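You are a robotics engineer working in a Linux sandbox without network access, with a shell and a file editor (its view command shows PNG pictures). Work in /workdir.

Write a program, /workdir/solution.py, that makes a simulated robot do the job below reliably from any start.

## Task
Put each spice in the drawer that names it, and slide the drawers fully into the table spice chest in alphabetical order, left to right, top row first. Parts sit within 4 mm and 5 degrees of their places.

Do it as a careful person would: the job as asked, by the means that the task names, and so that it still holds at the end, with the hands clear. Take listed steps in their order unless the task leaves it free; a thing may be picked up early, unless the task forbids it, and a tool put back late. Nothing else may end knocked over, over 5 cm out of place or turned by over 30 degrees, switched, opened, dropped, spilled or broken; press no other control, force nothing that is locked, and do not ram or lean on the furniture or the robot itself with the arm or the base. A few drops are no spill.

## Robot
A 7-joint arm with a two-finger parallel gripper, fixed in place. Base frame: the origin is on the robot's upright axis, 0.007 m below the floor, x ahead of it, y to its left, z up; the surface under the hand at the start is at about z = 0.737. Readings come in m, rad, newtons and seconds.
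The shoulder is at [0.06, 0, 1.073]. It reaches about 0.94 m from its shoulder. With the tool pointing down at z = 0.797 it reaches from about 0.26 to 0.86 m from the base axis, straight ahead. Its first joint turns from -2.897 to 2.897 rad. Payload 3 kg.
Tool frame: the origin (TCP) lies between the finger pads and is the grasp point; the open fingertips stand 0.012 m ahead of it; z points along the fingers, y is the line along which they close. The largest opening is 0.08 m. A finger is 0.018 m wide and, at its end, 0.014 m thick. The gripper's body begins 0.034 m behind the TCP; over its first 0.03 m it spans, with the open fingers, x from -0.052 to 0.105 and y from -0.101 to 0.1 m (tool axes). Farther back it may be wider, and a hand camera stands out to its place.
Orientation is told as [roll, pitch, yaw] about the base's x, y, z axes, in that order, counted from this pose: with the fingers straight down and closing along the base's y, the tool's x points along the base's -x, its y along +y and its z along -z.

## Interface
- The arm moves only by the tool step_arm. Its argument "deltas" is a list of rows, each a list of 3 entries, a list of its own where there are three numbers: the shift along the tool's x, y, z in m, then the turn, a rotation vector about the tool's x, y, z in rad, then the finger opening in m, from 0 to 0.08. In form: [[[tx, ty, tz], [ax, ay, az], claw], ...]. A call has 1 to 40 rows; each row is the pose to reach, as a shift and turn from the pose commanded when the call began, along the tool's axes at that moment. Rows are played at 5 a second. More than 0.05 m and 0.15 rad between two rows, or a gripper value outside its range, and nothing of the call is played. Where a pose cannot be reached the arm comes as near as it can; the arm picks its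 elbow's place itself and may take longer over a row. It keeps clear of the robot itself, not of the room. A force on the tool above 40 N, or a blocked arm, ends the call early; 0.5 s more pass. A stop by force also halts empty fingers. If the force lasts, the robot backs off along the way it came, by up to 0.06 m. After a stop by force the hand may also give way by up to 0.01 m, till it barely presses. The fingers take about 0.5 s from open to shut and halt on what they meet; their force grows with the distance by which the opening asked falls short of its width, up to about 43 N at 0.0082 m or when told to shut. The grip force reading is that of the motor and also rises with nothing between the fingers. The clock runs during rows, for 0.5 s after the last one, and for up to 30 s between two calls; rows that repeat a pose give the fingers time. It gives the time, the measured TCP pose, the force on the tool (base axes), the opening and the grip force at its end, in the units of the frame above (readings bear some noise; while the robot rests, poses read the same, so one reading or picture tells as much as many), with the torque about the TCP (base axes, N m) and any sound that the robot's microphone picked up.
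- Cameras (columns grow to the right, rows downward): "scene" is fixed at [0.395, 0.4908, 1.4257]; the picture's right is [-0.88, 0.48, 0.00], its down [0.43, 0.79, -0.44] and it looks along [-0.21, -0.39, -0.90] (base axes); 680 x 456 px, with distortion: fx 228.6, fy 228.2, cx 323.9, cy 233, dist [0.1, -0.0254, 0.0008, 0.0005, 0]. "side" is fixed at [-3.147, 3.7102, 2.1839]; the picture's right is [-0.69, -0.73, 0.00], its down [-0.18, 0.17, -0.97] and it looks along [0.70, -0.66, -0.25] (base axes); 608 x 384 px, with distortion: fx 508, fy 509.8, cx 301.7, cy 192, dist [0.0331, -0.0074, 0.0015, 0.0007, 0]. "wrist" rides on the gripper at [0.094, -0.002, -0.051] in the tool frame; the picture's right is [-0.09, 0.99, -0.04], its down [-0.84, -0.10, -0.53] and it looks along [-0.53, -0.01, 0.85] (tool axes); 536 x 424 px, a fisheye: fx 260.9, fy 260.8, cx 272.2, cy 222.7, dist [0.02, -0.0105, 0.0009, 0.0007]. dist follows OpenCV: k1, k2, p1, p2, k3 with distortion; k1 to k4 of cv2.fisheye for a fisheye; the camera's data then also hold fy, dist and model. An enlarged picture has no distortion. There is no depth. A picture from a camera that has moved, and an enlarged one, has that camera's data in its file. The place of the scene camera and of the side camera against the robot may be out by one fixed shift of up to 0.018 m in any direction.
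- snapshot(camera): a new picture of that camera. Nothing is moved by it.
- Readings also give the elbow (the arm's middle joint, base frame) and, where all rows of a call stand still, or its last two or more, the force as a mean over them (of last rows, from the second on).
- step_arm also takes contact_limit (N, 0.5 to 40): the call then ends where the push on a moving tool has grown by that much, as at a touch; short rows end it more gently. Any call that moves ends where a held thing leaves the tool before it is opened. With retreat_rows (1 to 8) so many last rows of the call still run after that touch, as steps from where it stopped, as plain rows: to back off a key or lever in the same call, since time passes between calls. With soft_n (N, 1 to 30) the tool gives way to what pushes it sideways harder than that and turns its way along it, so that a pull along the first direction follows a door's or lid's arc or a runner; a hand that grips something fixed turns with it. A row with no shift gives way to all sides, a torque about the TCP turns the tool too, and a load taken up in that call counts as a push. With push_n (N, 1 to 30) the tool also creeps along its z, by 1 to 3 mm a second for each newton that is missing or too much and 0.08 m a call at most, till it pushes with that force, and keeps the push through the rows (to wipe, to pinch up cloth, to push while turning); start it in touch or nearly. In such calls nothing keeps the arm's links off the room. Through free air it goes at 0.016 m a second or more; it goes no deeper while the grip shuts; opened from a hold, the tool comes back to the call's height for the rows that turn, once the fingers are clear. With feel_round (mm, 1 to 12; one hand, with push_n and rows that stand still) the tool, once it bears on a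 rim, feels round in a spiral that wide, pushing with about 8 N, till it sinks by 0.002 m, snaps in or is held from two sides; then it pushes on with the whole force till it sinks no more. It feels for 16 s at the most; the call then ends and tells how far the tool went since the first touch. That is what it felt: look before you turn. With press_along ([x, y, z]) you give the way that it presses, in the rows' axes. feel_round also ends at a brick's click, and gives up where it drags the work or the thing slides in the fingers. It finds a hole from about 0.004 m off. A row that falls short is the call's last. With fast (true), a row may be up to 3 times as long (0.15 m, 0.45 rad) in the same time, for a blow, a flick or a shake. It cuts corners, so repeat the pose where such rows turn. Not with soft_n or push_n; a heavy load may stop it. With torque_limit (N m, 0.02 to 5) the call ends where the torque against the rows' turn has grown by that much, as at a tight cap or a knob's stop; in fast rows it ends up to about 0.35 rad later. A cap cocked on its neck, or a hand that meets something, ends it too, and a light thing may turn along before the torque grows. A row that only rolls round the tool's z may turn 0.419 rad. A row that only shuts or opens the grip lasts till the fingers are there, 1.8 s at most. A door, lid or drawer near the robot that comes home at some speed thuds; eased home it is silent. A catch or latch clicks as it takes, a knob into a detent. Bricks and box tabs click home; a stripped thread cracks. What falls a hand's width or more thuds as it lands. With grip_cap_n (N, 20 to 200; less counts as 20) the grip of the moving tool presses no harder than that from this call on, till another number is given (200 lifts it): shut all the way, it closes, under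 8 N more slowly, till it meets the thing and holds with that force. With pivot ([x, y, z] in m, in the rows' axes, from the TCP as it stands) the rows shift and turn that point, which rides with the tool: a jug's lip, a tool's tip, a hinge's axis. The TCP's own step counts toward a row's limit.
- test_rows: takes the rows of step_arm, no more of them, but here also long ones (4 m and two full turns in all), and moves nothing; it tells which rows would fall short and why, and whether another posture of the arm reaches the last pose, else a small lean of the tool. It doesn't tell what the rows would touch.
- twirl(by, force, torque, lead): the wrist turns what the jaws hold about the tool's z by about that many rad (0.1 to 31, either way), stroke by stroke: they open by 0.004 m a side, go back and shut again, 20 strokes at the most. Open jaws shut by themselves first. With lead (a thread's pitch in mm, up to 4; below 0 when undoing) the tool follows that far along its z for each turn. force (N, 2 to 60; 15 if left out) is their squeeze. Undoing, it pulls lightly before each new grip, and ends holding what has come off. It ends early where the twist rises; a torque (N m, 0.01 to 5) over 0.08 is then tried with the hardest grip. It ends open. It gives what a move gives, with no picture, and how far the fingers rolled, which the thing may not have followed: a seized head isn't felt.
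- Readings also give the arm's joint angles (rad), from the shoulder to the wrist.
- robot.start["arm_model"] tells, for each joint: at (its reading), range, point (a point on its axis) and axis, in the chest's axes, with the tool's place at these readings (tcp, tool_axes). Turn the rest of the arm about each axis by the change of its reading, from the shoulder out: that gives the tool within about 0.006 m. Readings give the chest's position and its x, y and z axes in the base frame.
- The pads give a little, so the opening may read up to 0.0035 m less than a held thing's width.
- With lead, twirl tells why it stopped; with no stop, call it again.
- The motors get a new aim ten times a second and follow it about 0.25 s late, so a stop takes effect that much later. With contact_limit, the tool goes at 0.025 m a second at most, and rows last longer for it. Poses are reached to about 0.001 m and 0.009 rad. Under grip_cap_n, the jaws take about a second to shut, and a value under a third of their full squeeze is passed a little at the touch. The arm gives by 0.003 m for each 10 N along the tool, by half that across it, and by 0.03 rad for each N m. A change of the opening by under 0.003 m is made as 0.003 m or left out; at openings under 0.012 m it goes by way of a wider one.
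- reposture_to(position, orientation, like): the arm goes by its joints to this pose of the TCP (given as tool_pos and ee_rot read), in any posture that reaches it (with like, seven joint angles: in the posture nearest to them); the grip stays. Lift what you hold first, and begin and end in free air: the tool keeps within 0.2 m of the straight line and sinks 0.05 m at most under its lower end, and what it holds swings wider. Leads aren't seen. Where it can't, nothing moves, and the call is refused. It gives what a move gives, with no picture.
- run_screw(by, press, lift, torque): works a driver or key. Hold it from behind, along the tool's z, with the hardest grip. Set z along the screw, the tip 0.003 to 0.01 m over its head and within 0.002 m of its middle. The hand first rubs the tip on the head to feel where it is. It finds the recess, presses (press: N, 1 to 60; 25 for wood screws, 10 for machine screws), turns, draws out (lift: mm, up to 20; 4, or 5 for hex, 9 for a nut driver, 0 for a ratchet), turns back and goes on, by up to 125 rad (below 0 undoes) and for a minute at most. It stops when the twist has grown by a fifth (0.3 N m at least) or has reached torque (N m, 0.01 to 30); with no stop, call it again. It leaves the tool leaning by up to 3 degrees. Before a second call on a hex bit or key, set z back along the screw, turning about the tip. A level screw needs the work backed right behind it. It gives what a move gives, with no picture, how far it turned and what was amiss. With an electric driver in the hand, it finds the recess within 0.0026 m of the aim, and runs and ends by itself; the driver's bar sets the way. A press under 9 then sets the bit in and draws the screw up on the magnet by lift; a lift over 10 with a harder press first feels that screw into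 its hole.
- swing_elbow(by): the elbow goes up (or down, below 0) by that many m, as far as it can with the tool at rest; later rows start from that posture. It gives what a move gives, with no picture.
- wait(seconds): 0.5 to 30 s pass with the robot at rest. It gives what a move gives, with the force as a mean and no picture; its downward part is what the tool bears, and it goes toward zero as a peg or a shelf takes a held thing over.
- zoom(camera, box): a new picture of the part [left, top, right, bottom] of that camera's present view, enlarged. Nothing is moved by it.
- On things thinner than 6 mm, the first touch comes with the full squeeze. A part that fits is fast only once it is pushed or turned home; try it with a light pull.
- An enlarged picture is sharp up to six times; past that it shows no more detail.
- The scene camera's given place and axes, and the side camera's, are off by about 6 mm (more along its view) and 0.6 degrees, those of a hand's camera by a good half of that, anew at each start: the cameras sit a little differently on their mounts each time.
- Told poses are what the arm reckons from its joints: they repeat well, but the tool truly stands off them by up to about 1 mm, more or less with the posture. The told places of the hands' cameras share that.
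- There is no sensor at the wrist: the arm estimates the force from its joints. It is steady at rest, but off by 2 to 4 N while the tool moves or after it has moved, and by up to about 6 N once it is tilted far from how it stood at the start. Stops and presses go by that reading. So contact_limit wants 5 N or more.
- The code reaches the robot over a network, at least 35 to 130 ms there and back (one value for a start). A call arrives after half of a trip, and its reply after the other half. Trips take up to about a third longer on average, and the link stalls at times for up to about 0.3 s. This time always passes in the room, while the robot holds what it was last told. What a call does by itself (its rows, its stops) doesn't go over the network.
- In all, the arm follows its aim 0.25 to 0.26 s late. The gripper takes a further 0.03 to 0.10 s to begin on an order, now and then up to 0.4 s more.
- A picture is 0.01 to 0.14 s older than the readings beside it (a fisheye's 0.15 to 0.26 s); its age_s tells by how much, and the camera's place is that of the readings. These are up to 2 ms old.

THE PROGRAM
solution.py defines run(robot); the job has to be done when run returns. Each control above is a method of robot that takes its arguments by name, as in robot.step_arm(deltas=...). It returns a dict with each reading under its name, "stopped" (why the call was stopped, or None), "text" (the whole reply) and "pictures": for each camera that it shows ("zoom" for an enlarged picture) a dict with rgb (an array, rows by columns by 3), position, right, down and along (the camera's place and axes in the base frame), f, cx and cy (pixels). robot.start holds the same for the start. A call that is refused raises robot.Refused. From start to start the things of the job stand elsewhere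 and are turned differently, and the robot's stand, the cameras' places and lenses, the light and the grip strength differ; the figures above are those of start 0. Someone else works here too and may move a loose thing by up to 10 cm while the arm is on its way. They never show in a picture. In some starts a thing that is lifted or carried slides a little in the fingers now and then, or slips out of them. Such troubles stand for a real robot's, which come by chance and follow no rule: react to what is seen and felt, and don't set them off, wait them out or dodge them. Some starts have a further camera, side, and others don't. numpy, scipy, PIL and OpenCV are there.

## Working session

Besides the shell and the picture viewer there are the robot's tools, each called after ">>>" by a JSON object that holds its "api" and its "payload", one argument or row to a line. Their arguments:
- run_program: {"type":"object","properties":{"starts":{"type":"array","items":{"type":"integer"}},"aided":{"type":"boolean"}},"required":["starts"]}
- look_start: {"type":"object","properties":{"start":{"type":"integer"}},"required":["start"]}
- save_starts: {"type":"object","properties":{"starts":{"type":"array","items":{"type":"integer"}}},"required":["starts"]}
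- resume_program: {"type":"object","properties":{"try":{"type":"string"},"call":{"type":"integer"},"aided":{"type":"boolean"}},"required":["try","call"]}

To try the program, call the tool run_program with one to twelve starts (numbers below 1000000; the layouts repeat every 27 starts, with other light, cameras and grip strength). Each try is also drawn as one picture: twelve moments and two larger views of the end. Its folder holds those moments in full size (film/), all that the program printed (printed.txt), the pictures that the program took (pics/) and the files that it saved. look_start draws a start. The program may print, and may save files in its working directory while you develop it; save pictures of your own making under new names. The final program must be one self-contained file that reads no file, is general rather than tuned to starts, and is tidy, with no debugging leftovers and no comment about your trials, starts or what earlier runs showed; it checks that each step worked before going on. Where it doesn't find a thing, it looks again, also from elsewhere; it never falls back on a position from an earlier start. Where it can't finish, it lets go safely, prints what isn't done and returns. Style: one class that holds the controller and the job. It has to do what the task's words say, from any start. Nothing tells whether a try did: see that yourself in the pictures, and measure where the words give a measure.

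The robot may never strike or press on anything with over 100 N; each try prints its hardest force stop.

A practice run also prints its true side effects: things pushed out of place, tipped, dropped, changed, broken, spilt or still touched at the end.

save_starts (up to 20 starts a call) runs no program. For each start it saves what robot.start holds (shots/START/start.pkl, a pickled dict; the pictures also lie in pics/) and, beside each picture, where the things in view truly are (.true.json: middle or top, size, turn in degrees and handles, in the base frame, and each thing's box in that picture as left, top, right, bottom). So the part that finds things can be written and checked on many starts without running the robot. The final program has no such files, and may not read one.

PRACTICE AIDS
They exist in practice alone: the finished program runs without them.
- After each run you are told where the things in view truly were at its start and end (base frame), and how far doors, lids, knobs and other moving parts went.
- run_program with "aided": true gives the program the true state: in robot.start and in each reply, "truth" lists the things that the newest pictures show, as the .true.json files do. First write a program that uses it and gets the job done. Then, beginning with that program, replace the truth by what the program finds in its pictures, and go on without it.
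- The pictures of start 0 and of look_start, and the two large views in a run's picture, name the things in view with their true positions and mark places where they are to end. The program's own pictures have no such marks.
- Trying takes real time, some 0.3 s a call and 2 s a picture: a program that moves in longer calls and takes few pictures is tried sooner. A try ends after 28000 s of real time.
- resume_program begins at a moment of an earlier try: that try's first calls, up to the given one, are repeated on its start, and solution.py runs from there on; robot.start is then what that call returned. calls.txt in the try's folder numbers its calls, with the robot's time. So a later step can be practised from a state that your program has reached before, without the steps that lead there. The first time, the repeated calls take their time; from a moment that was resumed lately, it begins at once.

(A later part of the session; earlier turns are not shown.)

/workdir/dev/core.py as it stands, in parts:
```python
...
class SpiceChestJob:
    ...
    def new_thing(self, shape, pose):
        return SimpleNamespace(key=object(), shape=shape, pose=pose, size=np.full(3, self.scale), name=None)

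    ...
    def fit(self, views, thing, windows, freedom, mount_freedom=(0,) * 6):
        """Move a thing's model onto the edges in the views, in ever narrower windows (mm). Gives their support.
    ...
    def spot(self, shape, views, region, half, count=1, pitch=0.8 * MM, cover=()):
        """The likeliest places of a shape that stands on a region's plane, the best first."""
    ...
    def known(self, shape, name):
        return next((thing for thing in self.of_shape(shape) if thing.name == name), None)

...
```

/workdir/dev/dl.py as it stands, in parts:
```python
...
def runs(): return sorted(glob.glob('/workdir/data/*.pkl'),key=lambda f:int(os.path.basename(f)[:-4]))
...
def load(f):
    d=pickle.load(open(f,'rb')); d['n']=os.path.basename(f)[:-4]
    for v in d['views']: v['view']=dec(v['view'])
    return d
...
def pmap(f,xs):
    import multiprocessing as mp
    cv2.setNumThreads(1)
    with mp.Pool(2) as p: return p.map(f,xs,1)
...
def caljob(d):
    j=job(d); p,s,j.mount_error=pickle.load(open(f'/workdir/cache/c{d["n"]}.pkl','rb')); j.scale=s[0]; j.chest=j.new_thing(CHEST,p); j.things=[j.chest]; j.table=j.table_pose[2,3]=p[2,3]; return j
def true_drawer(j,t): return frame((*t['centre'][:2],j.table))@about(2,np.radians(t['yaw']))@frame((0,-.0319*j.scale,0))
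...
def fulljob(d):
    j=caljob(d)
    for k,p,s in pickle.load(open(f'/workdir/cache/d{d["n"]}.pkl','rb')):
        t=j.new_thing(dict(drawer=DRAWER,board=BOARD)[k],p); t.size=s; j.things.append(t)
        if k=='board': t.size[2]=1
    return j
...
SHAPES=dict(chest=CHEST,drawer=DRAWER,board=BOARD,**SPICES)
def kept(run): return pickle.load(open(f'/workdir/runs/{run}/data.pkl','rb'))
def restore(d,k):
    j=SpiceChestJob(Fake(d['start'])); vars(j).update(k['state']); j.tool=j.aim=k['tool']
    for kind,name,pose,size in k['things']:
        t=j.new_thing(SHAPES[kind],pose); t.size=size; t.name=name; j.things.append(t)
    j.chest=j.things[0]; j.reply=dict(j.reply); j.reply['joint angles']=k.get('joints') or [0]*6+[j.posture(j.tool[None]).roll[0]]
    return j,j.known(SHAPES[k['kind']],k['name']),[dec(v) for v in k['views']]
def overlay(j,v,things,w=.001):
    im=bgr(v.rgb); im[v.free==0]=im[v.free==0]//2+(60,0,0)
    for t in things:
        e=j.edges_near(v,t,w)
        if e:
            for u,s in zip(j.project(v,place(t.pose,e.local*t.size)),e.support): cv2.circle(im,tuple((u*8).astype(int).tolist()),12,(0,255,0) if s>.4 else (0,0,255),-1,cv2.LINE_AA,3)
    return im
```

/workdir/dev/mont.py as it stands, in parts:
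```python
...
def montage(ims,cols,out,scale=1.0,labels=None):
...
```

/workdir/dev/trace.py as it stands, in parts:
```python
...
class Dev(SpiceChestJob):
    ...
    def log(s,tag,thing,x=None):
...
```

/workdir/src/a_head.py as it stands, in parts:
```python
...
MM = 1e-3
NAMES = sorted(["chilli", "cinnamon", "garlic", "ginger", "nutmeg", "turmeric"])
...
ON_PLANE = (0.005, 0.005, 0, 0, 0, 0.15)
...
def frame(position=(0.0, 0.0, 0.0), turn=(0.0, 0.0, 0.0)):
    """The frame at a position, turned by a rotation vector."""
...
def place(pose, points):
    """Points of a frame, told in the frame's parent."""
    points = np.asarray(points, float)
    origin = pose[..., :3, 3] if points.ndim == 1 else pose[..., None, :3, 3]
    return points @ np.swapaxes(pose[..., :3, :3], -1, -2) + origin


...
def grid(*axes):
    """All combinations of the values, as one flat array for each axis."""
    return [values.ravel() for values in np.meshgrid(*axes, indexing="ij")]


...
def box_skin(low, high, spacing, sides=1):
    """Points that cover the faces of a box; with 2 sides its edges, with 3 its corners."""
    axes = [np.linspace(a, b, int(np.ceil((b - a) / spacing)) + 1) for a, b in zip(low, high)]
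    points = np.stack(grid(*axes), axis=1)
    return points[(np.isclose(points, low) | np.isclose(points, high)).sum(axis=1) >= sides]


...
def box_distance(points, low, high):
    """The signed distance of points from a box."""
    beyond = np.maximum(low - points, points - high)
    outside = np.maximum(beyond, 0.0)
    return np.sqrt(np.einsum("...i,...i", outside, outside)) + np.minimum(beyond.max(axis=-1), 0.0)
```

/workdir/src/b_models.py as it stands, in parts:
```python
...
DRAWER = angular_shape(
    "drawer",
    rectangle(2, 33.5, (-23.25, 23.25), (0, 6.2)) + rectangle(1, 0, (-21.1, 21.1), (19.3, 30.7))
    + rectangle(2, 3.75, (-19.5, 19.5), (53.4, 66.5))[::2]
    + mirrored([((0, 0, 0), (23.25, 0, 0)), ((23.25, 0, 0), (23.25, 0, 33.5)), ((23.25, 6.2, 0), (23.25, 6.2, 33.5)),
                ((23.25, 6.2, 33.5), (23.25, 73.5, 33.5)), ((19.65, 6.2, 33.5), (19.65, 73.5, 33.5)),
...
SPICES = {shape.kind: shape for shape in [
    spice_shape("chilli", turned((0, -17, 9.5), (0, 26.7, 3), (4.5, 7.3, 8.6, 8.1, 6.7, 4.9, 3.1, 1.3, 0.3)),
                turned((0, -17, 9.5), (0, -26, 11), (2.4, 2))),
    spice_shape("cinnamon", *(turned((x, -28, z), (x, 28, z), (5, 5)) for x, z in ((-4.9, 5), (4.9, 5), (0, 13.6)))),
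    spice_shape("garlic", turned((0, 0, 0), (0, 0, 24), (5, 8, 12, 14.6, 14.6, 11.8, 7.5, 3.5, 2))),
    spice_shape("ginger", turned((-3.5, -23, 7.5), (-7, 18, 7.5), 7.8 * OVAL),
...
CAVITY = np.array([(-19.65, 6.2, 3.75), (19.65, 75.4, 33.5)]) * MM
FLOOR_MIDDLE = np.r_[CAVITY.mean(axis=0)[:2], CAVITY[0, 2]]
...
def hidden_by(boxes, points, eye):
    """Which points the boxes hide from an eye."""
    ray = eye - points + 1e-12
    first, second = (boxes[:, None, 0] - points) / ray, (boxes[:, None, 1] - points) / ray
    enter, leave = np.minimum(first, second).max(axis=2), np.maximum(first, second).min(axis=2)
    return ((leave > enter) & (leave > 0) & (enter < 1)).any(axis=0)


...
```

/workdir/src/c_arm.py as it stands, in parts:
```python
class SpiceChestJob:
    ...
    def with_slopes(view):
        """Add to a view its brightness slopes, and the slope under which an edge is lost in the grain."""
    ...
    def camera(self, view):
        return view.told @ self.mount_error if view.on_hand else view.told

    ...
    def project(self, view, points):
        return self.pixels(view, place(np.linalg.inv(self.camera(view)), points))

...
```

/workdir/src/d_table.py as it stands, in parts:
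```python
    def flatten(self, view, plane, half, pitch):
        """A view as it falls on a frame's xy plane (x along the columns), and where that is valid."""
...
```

>>> {"api": "run_program", "payload": {
  "starts": [3,5],
  "aided": true
}}

```text
start 3: the program ran to its end; ended at 751 s after 343 calls; force stops 0; side effects: none; picture: runs/013_start3/film.png
truly, at the start (base frame, m): chilli spice drawer middle [0.672, -0.072, 0.751], turned -91.0 degrees; dried chilli middle [0.713, 0.43, 0.75], turned -68.0 degrees; cinnamon spice drawer middle [0.495, 0.059, 0.751], turned -102.0 degrees; cinnamon bundle middle [0.614, -0.146, 0.744], turned -85.0 degrees; garlic spice drawer middle [0.513, 0.318, 0.751], turned -86.0 degrees; small garlic bulb middle [0.87, -0.117, 0.756], turned -149.0 degrees; ginger spice drawer middle [0.533, 0.225, 0.751], turned 84.0 degrees; ginger root middle [0.625, 0.503, 0.742], turned -124.0 degrees; nutmeg spice drawer middle [0.526, 0.555, 0.751], turned -160.0 degrees; large nutmeg middle [0.641, 0.126, 0.744], turned 29.0 degrees; turmeric spice drawer middle [0.495, -0.149, 0.751], turned -60.0 degrees; turmeric finger middle [0.703, -0.26, 0.741], turned 112.0 degrees
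truly, at the end (base frame, m): chilli spice drawer middle [0.691, 0.198, 0.824], turned -45.0 degrees; cinnamon spice drawer middle [0.729, 0.159, 0.824], turned -45.0 degrees; garlic spice drawer middle [0.768, 0.12, 0.824], turned -45.0 degrees; ginger spice drawer middle [0.691, 0.197, 0.782], turned -45.0 degrees; nutmeg spice drawer middle [0.729, 0.159, 0.782], turned -45.0 degrees; turmeric spice drawer middle [0.767, 0.121, 0.782], turned -45.0 degrees; table spice chest middle [0.736, 0.166, 0.793], turned -45.0 degrees
cpu 119

start 5: the program crashed; ended at 1640 s after 1084 calls; force stops 0; side effects: sc cinnamon on the floor; sc chest was pushed out of place; picture: runs/013_start5/film.png
truly, at the start (base frame, m): chilli spice drawer middle [0.5, 0.516, 0.754], turned -56.0 degrees; dried chilli middle [0.71, 0.422, 0.754], turned 82.0 degrees; cinnamon spice drawer middle [0.501, 0.036, 0.754], turned 137.0 degrees; cinnamon bundle middle [0.83, -0.227, 0.746], turned -77.0 degrees; garlic spice drawer middle [0.375, 0.521, 0.754], turned -103.0 degrees; small garlic bulb middle [0.574, 0.217, 0.75], turned 101.0 degrees; ginger spice drawer middle [0.508, -0.107, 0.754], turned 105.0 degrees; ginger root middle [0.757, 0.532, 0.744], turned -153.0 degrees; nutmeg spice drawer middle [0.645, -0.105, 0.754], turned 9.0 degrees; large nutmeg middle [0.651, 0.491, 0.757], turned 22.0 degrees; turmeric spice drawer middle [0.548, 0.309, 0.754], turned -13.0 degrees; turmeric finger middle [0.655, 0.055, 0.744], turned -92.0 degrees; table spice chest middle [0.731, 0.181, 0.797], turned -36.0 degrees; beech spice board middle [0.782, -0.1, 0.742], turned -78.0 degrees
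truly, at the end (base frame, m): chilli spice drawer middle [0.507, 0.141, 0.829], turned -90.0 degrees; dried chilli middle [0.505, 0.138, 0.823], turned 93.0 degrees; cinnamon spice drawer middle [0.432, 0.078, 0.754], turned -97.0 degrees; cinnamon bundle middle [0.246, -0.549, 0.015], turned 87.0 degrees; garlic spice drawer middle [0.375, 0.521, 0.754], turned -103.0 degrees; small garlic bulb middle [0.383, 0.519, 0.753], turned 117.0 degrees; ginger spice drawer middle [0.508, -0.107, 0.754], turned 105.0 degrees; nutmeg spice drawer middle [0.645, -0.105, 0.754], turned 9.0 degrees; large nutmeg middle [0.644, -0.096, 0.75], turned -77.0 degrees; turmeric spice drawer middle [0.548, 0.309, 0.754], turned -13.0 degrees; turmeric finger middle [0.55, 0.317, 0.748], turned -13.0 degrees; oak spice board middle [0.691, 0.443, 0.742], turned -80.0 degrees; table spice chest middle [0.531, 0.085, 0.797], turned -90.0 degrees
cinnamon: the spice does not show in its drawer
nutmeg: the spice does not show in its drawer
nutmeg: the nutmeg is nowhere to be seen
cinnamon: the cinnamon is nowhere to be seen
cinnamon: the cinnamon is nowhere to be seen
cinnamon: the cinnamon is nowhere to be seen
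cinnamon: the cinnamon is nowhere to be seen
cinnamon: the cinnamon is nowhere to be seen
cpu 168
Traceback (most recent call last):
  File "solution.py", line 1608, in run
    try: j.run()
         ~~~~~^^
  File "solution.py", line 1562, in run
    action(name)
    ~~~~~~^^^^^^
  File "solution.py", line 1544, in push_home
    self.inspect_chest()
    ~~~~~~~~~~~~~~~~~~^^
  File "solution.py", line 1093, in inspect_chest
    self.search_chest()
    ~~~~~~~~~~~~~~~~~^^
  File "solution.py", line 914, in search_chest
    if self.find_chest(views):
       ~~~~~~~~~~~~~~~^^^^^^^
  File "solution.py", line 924, in find_chest
    field = self.edges_on(views, plane, TABLE_HALF - 0.05, 4 * MM)
  File "solution.py", line 708, in edges_on
    return (total / weights).astype(np.complex64)
           ^^^^^^^^^^^^^^^^^^^^^^^^
AttributeError: 'float' object has no attribute 'astype'
```

```bash
cd /workdir && grep -E "inside|slots|home|!|SETB" runs/013_start3/log.txt | cut -c1-170; echo; cut -c1-200 runs/013_start5/log.txt | awk '!(/!/ && n++>14)' | head -90
```

```text
77 inside None  [0.787, 0.0] err[ 0.4 -3.5  2.2] yaw-0.2 tilt0.0/9 age0 
94 inside None  [0.8307, 0.0] err[ 0.1 -0.1  0.2] yaw-0.1 tilt0.0/0 age0 
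113 inside None  [0.6825, 0.0] err[ 1.2 -1.5 -0.1] yaw153.4 tilt0.0/0 age0 
131 inside None  [0.6954, 0.0273] err[0.6 0.7 0.5] yaw-0.5 tilt0.0/0 age0 
148 inside None  [0.4894, 0.0] err[2.6 0.7 0.6] yaw3.8 tilt0.0/45 age0 
165 inside None  [0.5693, 0.117] err[0.8 0.7 0.3] yaw-177.2 tilt0.0/0 age0 
169 slots None  {} err[ 0.1 -0.2  0.1] yaw-0.1 tilt0.0/0 age0 
171 inside None  [0.7823, 0.0] err[ 0.4 -3.6  2.2] yaw0.2 tilt0.0/9 age0 
190 slots None  {'chi': (31.4)} err[ 0.3  0.5 -0.5] yaw-0.0 tilt0.0/0 age0 
193 home chilli D -0.0004 err[ -0.3 -32.6  -0.6] yaw-0.0 tilt0.0/0 age0 [-5.  -3.3 -1.7]
198 slots None  {'chi': (-0.0)} err[-0.   0.8 -0.5] yaw-0.4 tilt0.0/0 age0 
200 inside None  [0.8529, 0.0] err[ 0.4 -0.5  0.2] yaw-0.1 tilt0.0/0 age0 
219 slots None  {'chi': (-0.3), 'cin': (30.1)} err[ 0.2  0.8 -0.4] yaw-0.3 tilt0.0/0 age0 
222   ! step_arm stopped in row 20: the force on the tool changed by as much as was asked; the commanded pose now lies on the row's line, as far along as the tool got [] 
222 home cinnamon D -0.0013 err[  0.8 -30.3  -0.3] yaw-0.3 tilt0.0/0 age0 [-2.6 -1.5 -2.1]
227 slots None  {'chi': (-0.1), 'cin': (0.2)} err[ 0.1  0.7 -0.4] yaw-0.3 tilt0.0/0 age0 
229 inside None  [0.6898, 0.0] err[-0.1 -1.7 -0.1] yaw148.3 tilt0.0/0 age0 
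248 slots None  {'chi': (-0.3), 'cin': (0.1), 'gar': (31.2)} err[ 0.1  1.1 -0.5] yaw-0.2 tilt0.0/0 age0 
251 home garlic D -0.0014 err[ -0.2 -30.7  -0.3] yaw-0.2 tilt0.0/0 age0 [-6.  -4.6  0.3]
256 slots None  {'chi': (-0.2), 'cin': (-0.1), 'gar': (0.0)} err[ 0.1  0.9 -0.5] yaw-0.2 tilt0.0/0 age0 
258 inside None  [0.6532, 0.0124] err[0.6 0.3 0.5] yaw0.8 tilt0.0/0 age0 
276 slots None  {'chi': (-0.1), 'cin': (0.2), 'gar': (-0.1), 'gin': (40.1)} err[ 0.2  0.8 -0.5] yaw-0.3 tilt0.0/0 age0 
279 home ginger D -0.0019 err[ -0.7 -41.1   1.7] yaw-0.3 tilt3.5/0 age0 [-6.2 -5.9 -1.1]
284 slots None  {'chi': (0.4), 'cin': (0.5), 'gar': (-0.6), 'gin': (0.7)} err[ 0.3  1.4 -0.5] yaw-0.5 tilt0.0/0 age0 
286 inside None  [0.7897, 0.0] err[0.8 0.3 0.6] yaw5.0 tilt0.0/45 age0 
305 slots None  {'chi': (-0.0), 'cin': (0.5), 'gar': (0.1), 'gin': (0.1), 'nut': (45.0)} err[ 0.3  1.3 -0.5] yaw-0.3 tilt0.0/0 age0 
308   ! step_arm stopped in row 25: the force on the tool changed by as much as was asked; the commanded pose now lies on the row's line, as far along as the tool got [] 
308 home nutmeg D -0.0023 err[  0.1 -46.    2.7] yaw-0.3 tilt4.2/0 age0 [-0.5 -3.  -0.3]
313 slots None  {'chi': (0.4), 'cin': (0.5), 'gar': (0.5), 'gin': (0.2), 'nut': (0.0)} err[ 0.4  0.9 -0.5] yaw-0.2 tilt0.0/0 age0 
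315 inside None  [0.6521, 0.1011] err[0.6 0.6 0.3] yaw-179.5 tilt0.0/0 age0 
334 slots None  {'chi': (-0.1), 'cin': (0.4), 'gar': (0.5), 'gin': (0.1), 'nut': (0.2), 'tur': (45.2)} err[ 0.4  1.2 -0.5] yaw-0.0 tilt0.0/0 age0 
337 home turmeric D -0.002 err[  1.  -46.2   2.9] yaw-0.0 tilt3.9/0 age0 [-5.6 -6.1 -2.1]
342 slots None  {'chi': (-0.1), 'cin': (0.5), 'gar': (0.6), 'gin': (0.2), 'nut': (0.4), 'tur': (-0.4)} err[ 0.3  1.5 -0.5] yaw0.1 tilt0.0/0 age0 

67 fill chilli  cost1.1+1.7 lean0.00 q7 -2.4 r0.78 w17 out0 err[ 0.2 -4.9  1.6] yaw0.1 tilt0.0/9 age0 
69 hover chilli  0.7773 err[ 0.1 -4.8  1.1] yaw-0.3 tilt3.0/9 age0 
72 grip chilli  [0.0147, 0.0173] err[ 0.1 -4.8  1.1] yaw-1.3 tilt3.0/9 age0 
75 refit chilli D 0.9185 err[-0.2 -0.3  0.2] yaw0.0 tilt0.0/0 age0 
81 inside None  [0.5049, 0.0] err[ 0.7 -4.3  1.4] yaw-89.1 tilt0.0/90 age0 
84 fill cinnamon  cost4.9+1.9 lean0.48 q7 -2.7 r0.81 w48 out0 err[-0.6 -0.2  0.6] yaw179.9 tilt0.0/0 age0 
87 hover cinnamon  0.7808 err[-0.8 -1.2  1.2] yaw179.9 tilt3.0/0 age0 
90 grip cinnamon  [0.0187, 0.0489] err[-12.3 -10.9   0.9] yaw-138.1 tilt3.0/2 age0 
93 refit cinnamon D 0.9009 err[-0.9 -0.4  0.2] yaw0.4 tilt0.0/0 age0 
99 inside None  [0.3324, 0.2122] err[ 41.9  -9.5 -17.5] yaw89.2 tilt0.0/48 age0 
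99 SETBACK the spice does not show in its drawer
102 inside None  [0.3522, 0.3089] err[ 42.1  10.6 -17.5] yaw89.3 tilt0.0/48 age0 
105 fill garlic  cost1.1+1.6 lean0.32 q7 -0.3 r0.56 w29 out0 err[ 0.5 -1.2 -0.6] yaw-19.1 tilt0.0/0 age0 
107 hover garlic  0.6453 err[-0.1 -1.2 -1.9] yaw-17.4 tilt7.7/0 age0 
111 grip garlic  [0.0283, 0.0294] err[-0.2 -0.2 -1.8] yaw-17.4 tilt7.7/0 age0 
114 refit garlic D 0.8824 err[ 0.6 -0.5  0.2] yaw0.5 tilt0.0/0 age0 
120 inside None  [0.5786, 0.0] err[-0.5 -1.   0.2] yaw176.6 tilt0.0/0 age0 
123 fill ginger  cost6.8+2.0 lean0.64 q7 -2.7 r0.88 w49 out0 err[1.5 0.4 0.8] yaw-0.4 tilt0.0/0 age0 
126 hover ginger  0.669 err[0.9 0.2 0. ] yaw-1.1 tilt7.8/0 age0 
129 grip ginger  [0.0472, 0.0484] err[ 0.4 -0.7  0.1] yaw-1.1 tilt7.8/0 age0 
133 refit ginger D 0.7089 err[0.4 0.3 0.2] yaw-0.1 tilt0.0/0 age0 
139 inside None  [0.4343, 0.0494] err[ 2.1 -0.2  0.6] yaw-1.3 tilt0.0/0 age0 
142 fill nutmeg  cost0.6+0.5 lean0.00 q7 -1.2 r0.77 w20 out0 err[-0.2 -0.2  0.1] yaw-2.6 tilt0.0/0 age0 
144 hover nutmeg  0.7142 err[-0.1 -0.2 -0.1] yaw-4.0 tilt1.8/0 age0 
147 grip nutmeg  [0.0179, 0.0196] err[-0.1 -0.2 -0.1] yaw-4.0 tilt1.8/0 age0 
151 refit nutmeg D 0.8518 err[-0.1 -0.2  0.2] yaw0.0 tilt0.0/0 age0 
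157 inside None  [0.3148, 0.2948] err[17.5  3.6  0.9] yaw172.9 tilt0.0/0 age0 
157 SETBACK the spice does not show in its drawer
160 inside None  [0.2988, 0.201] err[20.8  5.   0.9] yaw175.1 tilt0.0/0 age0 
232 SETBACK the nutmeg is nowhere to be seen
235 inside None  [0.5455, 0.0348] err[ 1.3 -0.5  0.9] yaw158.9 tilt0.0/0 age0 
238 fill turmeric  cost1.9+1.8 lean0.00 q7 -0.1 r0.60 w22 out0 err[-0.1 -0.9  0.6] yaw179.9 tilt0.0/0 age0 
240 hover turmeric  0.9007 err[-0.2 -0.6 -0.4] yaw-179.9 tilt10.6/0 age0 
243 grip turmeric  [0.0134, 0.0215] err[-0.2 -0.6 -0.4] yaw166.1 tilt10.6/0 age0 
246 refit turmeric D 0.876 err[ 0.1 -0.4  0.2] yaw0.4 tilt0.0/0 age0 
252 inside None  [0.4105, 0.1063] err[ 1.5 -0.5  0.4] yaw-0.8 tilt0.0/0 age0 
256 refit None  0.7846 err[0.1 0.8 0.4] yaw-0.3 tilt0.0/0 age0 
256 slots None  {} err[0.1 0.8 0.4] yaw-0.3 tilt0.0/0 age0 
258 inside None  [0.6952, 0.0023] err[ 0.2 -4.2  1.4] yaw-90.2 tilt0.0/90 age0 
259 shelve chilli D cost0.7+0.6 lean0.10 q7 0.3 r0.65 w47 out30 err[-0.2 -0.1  0.2] yaw0.0 tilt0.0/0 age0 
261 hover chilli D 0.7292 err[-0.2 -0.9  0.2] yaw0.2 tilt0.0/0 age0 
264 grip chilli D [0.0473, 0.0472] err[-0.2 -0.9  0.2] yaw0.2 tilt0.0/0 age0 
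267 refit chilli D 0.849 err[ 0.7  0.9 -0.6] yaw-0.4 tilt0.1/0 age0 
268 refit None  0.6792 err[-0.2  0.5 -0.2] yaw-0.2 tilt0.0/0 age0 
272 in chilli D 0.03 err[ 0.4  0.7 -0.4] yaw-0.2 tilt0.0/0 age0 [-2.4 -0.5 -0.2]
277 refit None  0.716 err[ 0.3  1.7 -0.2] yaw-0.4 tilt0.0/0 age0 
277 refit chilli D 0.7854 err[ 0.6  0.1 -0.5] yaw-0.4 tilt0.0/0 age0 
277 slots None  {'chi': (31.9)} err[ 0.3  1.7 -0.2] yaw-0.4 tilt0.0/0 age0 
280 home chilli D -0.0009 err[  0.7 -32.1  -0.5] yaw0.6 tilt0.0/0 age0 [-4.5 -5.3 -0.9]
285 refit None  0.7303 err[ 0.7  1.1 -0.2] yaw0.4 tilt0.0/0 age0 
285 refit chilli D 0.7476 err[ 0.6  0.7 -0.7] yaw0.4 tilt0.0/0 age0 
285 slots None  {'chi': (-0.5)} err[ 0.7  1.1 -0.2] yaw0.4 tilt0.0/0 age0 
287 inside None  [0.3399, 0.2023] err[ 42.2   9.5 -17.5] yaw89.2 tilt0.0/48 age0 
289 inside None  [0.3426, 0.2638] err[ 42.    9.6 -17.5] yaw89.5 tilt0.0/48 age0 
349 SETBACK the cinnamon is nowhere to be seen
352 inside None  [0.3498, 0.2827] err[ 42.2  -9.4 -17.5] yaw89.3 tilt0.0/48 age0 
412 SETBACK the cinnamon is nowhere to be seen
415 inside None  [0.3357, 0.3041] err[ 42.   -9.1 -17.5] yaw89.3 tilt0.0/48 age0 
475 SETBACK the cinnamon is nowhere to be seen
478 inside None  [0.3484, 0.1947] err[ 41.9   9.  -17.5] yaw89.4 tilt0.0/48 age0 
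536 SETBACK the cinnamon is nowhere to be seen
539 inside None  [0.3475, 0.1942] err[ 41.7   8.8 -17.5] yaw89.3 tilt0.0/48 age0 
597 SETBACK the cinnamon is nowhere to be seen
602 refit None  0.7321 err[ 0.7  1.  -0.2] yaw0.5 tilt0.0/0 age0 
602 refit chilli D 0.7601 err[ 0.6  0.6 -0.6] yaw0.5 tilt0.0/0 age0 
602 slots None  {'chi': (-0.6)} err[ 0.7  1.  -0.2] yaw0.5 tilt0.0/0 age0 
604 inside None  [0.3442, 0.2471] err[ 41.8   9.3 -17.5] yaw89.5 tilt0.0/48 age0 
605 shelve cinnamon D cost0.9+0.8 lean0.40 q7 -0.4 r0.46 w47 out30 err[ 0.3 -0.2  0.2] yaw0.2 tilt0.0/0 age0 
607 hover cinnamon D 0.6276 err[0.1 0.1 0.2] yaw0.3 tilt0.0/0 age0 
610 grip cinnamon D [0.0473, 0.0472] err[0.1 0.1 0.2] yaw0.3 tilt0.0/0 age0 
614 refit cinnamon D 0.7736 err[-0.3  0.2 -1. ] yaw0.4 tilt0.4/0 age0 
617   ! step_arm stopped in row 15: the force on the tool changed by as much as was asked; the commanded pose now lies on the row's line, as far along as the tool got [] [-2.1 -2.7 -1.9] [ 0.39  0.58 
618 in cinnamon D 0.0315 err[-0.9  0.7 -0.4] yaw0.5 tilt0.0/3 age0 [-2.2 -2.  -1.5]
623 refit None  0.6988 err[ 0.6  1.1 -0.2] yaw0.4 tilt0.0/0 age0 
623 refit chilli D 0.7322 err[ 0.4  0.4 -0.5] yaw0.4 tilt0.0/0 age0 
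623 refit cinnamon D 0.6711 err[-0.3 -0.8 -1.3] yaw0.4 tilt0.0/3 age0 
623 slots None  {'chi': (-0.2), 'cin': (33.1)} err[ 0.6  1.1 -0.2] yaw0.4 tilt0.0/0 age0 
626   ! step_arm stopped in row 10: the force on the tool changed by as much as was asked; the commanded pose now lies on the row's line, as far along as the tool got [] [-1.  -2.6  0.1] [ 0.03  0.53 
626 home cinnamon D -0.0311 err[ 0.1 -3.  -1.3] yaw0.4 tilt0.0/2 age0 [-1.  -2.6  0.1]
631 refit None  0.6306 err[ 0.7  0.9 -0.2] yaw0.4 tilt0.0/0 age0 
631 refit chilli D 0.713 err[ 0.6  0.4 -0.5] yaw0.4 tilt0.0/0 age0 
631 refit cinnamon D 0.6239 err[ 0.2 -0.9 -1.1] yaw0.4 tilt0.0/2 age0 
631 slots None  {'chi': (-0.4), 'cin': (30.7)} err[ 0.7  0.9 -0.2] yaw0.4 tilt0.0/0 age0 
634 home cinnamon D 0.0006 err[  0.1 -15.9 -13.1] yaw0.4 tilt0.0/9 age0 [-3.1 -5.1  0.4]
639 refit None  0.0692 err[15.9 88.2 -0.2] yaw20.9 tilt0.0/0 age0 
675 refit None  0.5651 err[0.2 0.5 0.3] yaw-0.1 tilt0.0/0 age0 
675 refit chilli D 0.7223 err[ 0.2 -0.1 -0.4] yaw-0.1 tilt0.0/0 age0 
675 refit cinnamon D 0.6653 err[ 0.2  0.1 -0.2] yaw-1.1 tilt4.1/4 age0 
675 slots None  {'chi': (15.7), 'cin': (44.7)} err[0.2 0.5 0.3] yaw-0.1 tilt0.0/0 age0 
678   ! step_arm stopped in row 14: the force on the tool changed by as much as was asked; the commanded pose now lies on the row's line, as far along as the tool got [] [-1.4 -1.9  1.6] [ 0.19  0.35 
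```

View /workdir/runs/013_start5/film.png

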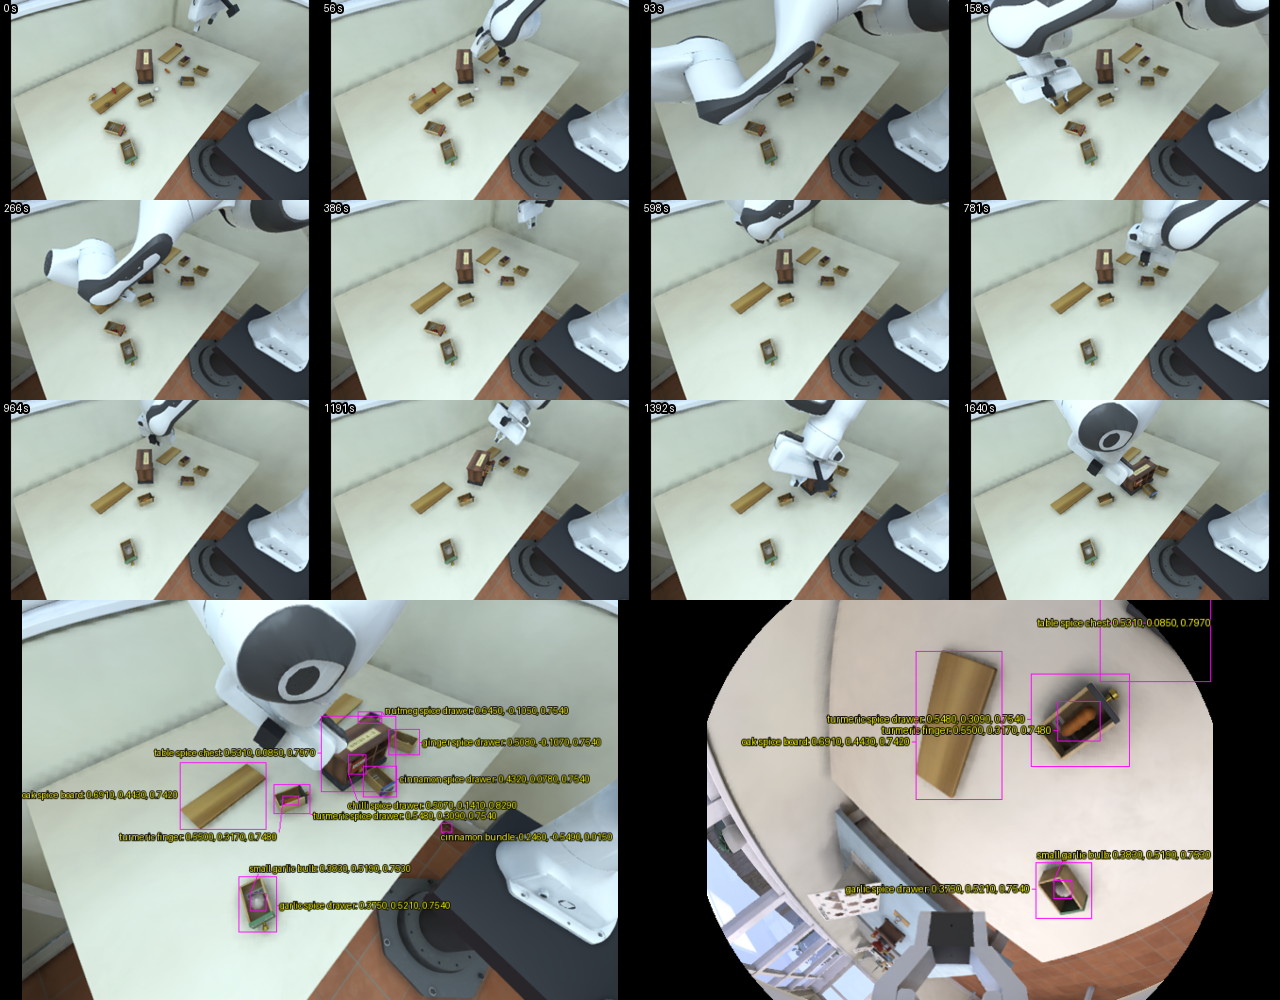

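```bash
cd /workdir && cat > dev/inside.py <<'E'
from dl import *
ims=[];L=[]
for a in sys.argv[1:]:
    run,ns=a.split(':'); ns=[int(n) for n in ns.split(',')]
    d=kept(run)
    for k in d['kept']:
        if k['tag']=='inside' and k['n'] in ns:
            j,_,V=restore(d,k); t=j.new_thing(SHAPES[k['kind']],k['pose'])
            ims.append(overlay(j,V[0],[t])[70:-70,70:-70]); L.append(f"{k['n']} {k['kind']}")
montage(ims,4,'view/a.png',0.75,L)
E
python dev/inside.py 013_start5:81,99,120,139,157,252 013_start3:148,165
```

```text
(no output)
```

View /workdir/view/a.png

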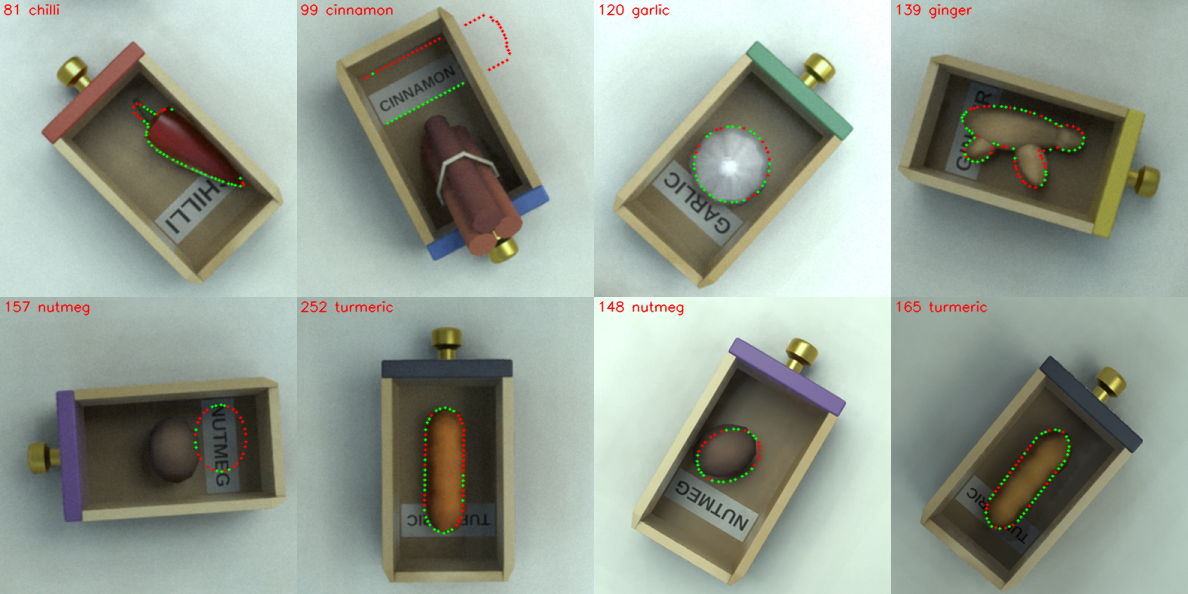

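```bash
cd /workdir && cat dev/t_read.py | head -12; cat > dev/t_in.py <<'E'
from dl import *
def rough(j,dr,v):
    floor=dr.pose@frame(np.array([0,30,3.75])*MM*j.scale)
    im,_=j.flatten(v,floor,np.array([18,21])*MM*j.scale,MM*j.scale)
    y,x=grid(np.arange(-21,22),np.arange(-18,19))
    pts=np.stack([x,y+30,0*x+4.],1)*MM
    eye=place(np.linalg.inv(dr.pose),j.camera(v)[:3,3])/j.scale
    ok=~hidden_by(DRAWER.boxes[:4]+np.array([[-1.5],[1.5]])*MM,pts,eye)
    tone=np.log(cv2.GaussianBlur(im,(0,0),.8)+12).reshape(-1,3)[ok]
    A=np.stack([x*0+1,x,y,x*x,y*y,x*y],1)[ok]
    r=tone-A@np.linalg.lstsq(A,tone,rcond=None)[0]
    return np.sqrt((r**2).mean()), np.sqrt(((r-r.mean(1,keepdims=True))**2).mean())
def emp(f):
    d=load(f); j=fulljob(d); out=[]
    for v in d['views']:
        if 'drawer' in v['tag']:
            t=v['truth'][v['tag']] if v['tag'] in v['truth'] else None
            if t is None: continue
            dr=j.new_thing(DRAWER,true_drawer(j,t))
            if j.fit([v['view']],dr,(2,1,1),ON_PLANE)>.65: out.append(rough(j,dr,v['view']))
    return out
if __name__=='__main__':
    E=np.array(sum(pmap(emp,runs()),[])); print(len(E),np.percentile(E,[50,90,99,100],axis=0).T)
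    for run in sys.argv[1:]:
        d=kept(run)
        for k in d['kept']:
            if k['tag']=='inside' and k['n']<260:
                j,_,V=restore(d,k); print(k['kind'],np.round(rough(j,j.known(DRAWER,k['kind']),V[0]),3),end='; ')
E
python dev/t_in.py 013_start3 013_start5
```

```text
from dl import *
R=pickle.load(open('cache/labels.pkl','rb')); S=[]
for r in R:
    for x in r:
        g=np.log(x[0].mean(2)+12); ink=cv2.morphologyEx(cv2.GaussianBlur(g,(0,0),1),cv2.MORPH_BLACKHAT,np.ones((15,15),np.uint8))
        S.append([cv2.matchTemplate(ink,lettering(n,169),cv2.TM_CCOEFF_NORMED).max() for n in NAMES])
S=np.array(S).reshape(-1,6,6); print(S.min(0).round(2)); print(S.max(0).round(2))
def one(f):
    d=load(f); j=caljob(d); out=[]
    for k in NAMES:
        v=[v for v in d['views'] if v['tag']=='top:'+FULL[k]][0]; t=v['truth'][FULL[k]]
        im,ok=j.flatten(v['view'],frame(t['centre'])@about(2,np.radians(t['yaw']))@about(0,np.pi),np.array((.025,.036))*j.scale,.00033333*j.scale)Traceback (most recent call last):
  File "/workdir/dev/t_in.py", line 23, in <module>
    E=np.array(sum(pmap(emp,runs()),[])); print(len(E),np.percentile(E,[50,90,99,100],axis=0).T)
                                                       ~~~~~~~~~~~~~^^^^^^^^^^^^^^^^^^^^^^^^^
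    return _quantile_unchecked(
        a, q, axis, out, overwrite_input, method, keepdims, weights)
    return _ureduce(a,
                    func=_quantile_ureduce_func,
    ...<5 lines>...
                    overwrite_input=overwrite_input,
                    method=method)
    r = func(a, **kwargs)
    result = _quantile(arr,
                       quantiles=q,
    ...<2 lines>...
                       out=out,
                       weights=wgt)
    slices_having_nans = np.isnan(arr[-1, ...])
                                  ~~~^^^^^^^^^
IndexError: index -1 is out of bounds for axis 0 with size 0
```

```bash
cd /workdir && sed -i "s/t=v\['truth'\]\[v\['tag'\]\] if v\['tag'\] in v\['truth'\] else None/t=v['truth'].get(v['tag'][4:])/" dev/t_in.py && python dev/t_in.py 013_start3 013_start5 2>&1 | tail -8
```

```text
                       quantiles=q,
    ...<2 lines>...
                       out=out,
                       weights=wgt)
    slices_having_nans = np.isnan(arr[-1, ...])
                                  ~~~^^^^^^^^^
IndexError: index -1 is out of bounds for axis 0 with size 0
```

```bash
cd /workdir && python - <<'E'
import pickle
d=pickle.load(open('data/3.pkl','rb')); print(sorted({v['tag'] for v in d['views']}))
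E
```

```text
['chest', 'hover:chilli spice drawer', 'hover:cinnamon bundle', 'hover:cinnamon spice drawer', 'hover:dried chilli', 'hover:garlic spice drawer', 'hover:ginger root', 'hover:ginger spice drawer', 'hover:large nutmeg', 'hover:nutmeg spice drawer', 'hover:small garlic bulb', 'hover:turmeric finger', 'hover:turmeric spice drawer', 'survey', 'table', 'top:chilli spice drawer', 'top:cinnamon bundle', 'top:cinnamon spice drawer', 'top:dried chilli', 'top:garlic spice drawer', 'top:ginger root', 'top:ginger spice drawer', 'top:large nutmeg', 'top:nutmeg spice drawer', 'top:small garlic bulb', 'top:turmeric finger', 'top:turmeric spice drawer']
```

```bash
cd /workdir && sed -i "s/fulljob/caljob/" dev/t_in.py && python dev/t_in.py 013_start3 013_start5 2>&1 | tail -3
```

```text
216 [[0.0478 0.0807 0.1079 0.1114]
 [0.0069 0.0101 0.0152 0.0172]]
chilli [0.152 0.069]; cinnamon [0.181 0.029]; garlic [0.148 0.029]; ginger [0.177 0.018]; nutmeg [0.184 0.013]; turmeric [0.188 0.063]; chilli [0.13  0.064]; cinnamon [0.163 0.029]; garlic [0.151 0.022]; ginger [0.181 0.019]; chilli [0.164 0.078]; cinnamon [0.24 0.04]; cinnamon [0.236 0.04 ]; garlic [0.134 0.028]; ginger [0.245 0.02 ]; nutmeg [0.166 0.015]; nutmeg [0.166 0.015]; nutmeg [0.151 0.015]; turmeric [0.228 0.092]; chilli [0.153 0.074]; 
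```

```bash
cd /workdir && cat > dev/t_in.py <<'E'
from dl import *
def test(j,dr,v,name):
    out=[]
    floor=dr.pose@frame(FLOOR_MIDDLE*j.scale)
    for gam,sh in ((1,1),(.5,1),(.5,.6)):
        free=np.zeros_like(v.free)
        cv2.fillConvexPoly(free,cv2.convexHull(j.project(v,place(dr.pose,box_skin(*CAVITY*j.scale,1))).astype(np.int32)),1)
        rgb=cv2.resize((255*(v.rgb/255.)**gam).astype(np.float32),None,fx=sh,fy=sh,interpolation=cv2.INTER_AREA)
        w=j.with_slopes(SimpleNamespace(**{**vars(v),'rgb':rgb,'focal':v.focal*sh,'middle':(v.middle+.5)*sh-.5,'free':cv2.resize(free&v.free,None,fx=sh,fy=sh,interpolation=cv2.INTER_NEAREST)}))
        sp=SPICES[name]
        F=j.spot(sp,[w],floor,np.ptp(CAVITY,axis=0)[:2]*j.scale/2,3)
        for t in F:
            t.over=box_distance(place(np.linalg.inv(dr.pose)@t.pose,np.vstack(sp.parts)*t.size)[:,:2],*(CAVITY*j.scale)[:,:2]).max()
            t.score-=max(t.over-.002,0)*50
        t=max(F,key=lambda t:t.score); out.append(t.score)
    return out
def emp(f):
    d=load(f); j=caljob(d); out=[]
    for name in NAMES:
        v=[v for v in d['views'] if v['tag']==f'top:{name} spice drawer'][0]
        dr=j.new_thing(DRAWER,true_drawer(j,v['truth'][v['tag'][4:]])); j.things=[j.chest,dr]
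        out.append(test(j,dr,v['view'],name))
    return out
def ful(run):
    d=kept(run); out=[]
    for k in d['kept']:
        if k['tag']=='inside' and k['n']<260:
            j,_,V=restore(d,k); out.append((k['kind'],test(j,j.known(DRAWER,k['kind']),V[0],k['kind'])))
    return out
if __name__=='__main__':
    np.set_printoptions(precision=2)
    E=np.array(pmap(emp,runs()[::2])); F=sum(pmap(ful,sys.argv[1:]),[])
    for i,n in enumerate(NAMES): print(n,'empty max',E[:,i].max(0),'filled',*np.sort(np.array([s for k,s in F if k==n]),axis=0).T[:,:4])
E
python dev/t_in.py 013_start3 013_start5 2>&1 | tail -6
```

```text
chilli empty max [0.37 0.44 0.39] filled [0.5  0.7  0.78 0.79] [0.73 0.77 0.8  0.81] [0.43 0.72 0.74 0.76]
cinnamon empty max [0.34 0.38 0.29] filled [-0.2  -0.18  0.83  0.85] [-0.19 -0.14  0.83  0.87] [-0.21 -0.2   0.83  0.85]
garlic empty max [0.29 0.3  0.25] filled [0.58 0.68 0.69] [0.62 0.7  0.74] [0.54 0.61 0.64]
ginger empty max [0.18 0.23 0.19] filled [0.43 0.65 0.7 ] [0.53 0.7  0.72] [0.41 0.58 0.63]
nutmeg empty max [0.38 0.41 0.41] filled [0.3  0.31 0.49 0.55] [0.47 0.47 0.67 0.68] [0.41 0.45 0.52 0.63]
turmeric empty max [0.35 0.4  0.36] filled [0.41 0.57] [0.68 0.69] [0.56 0.62]
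```

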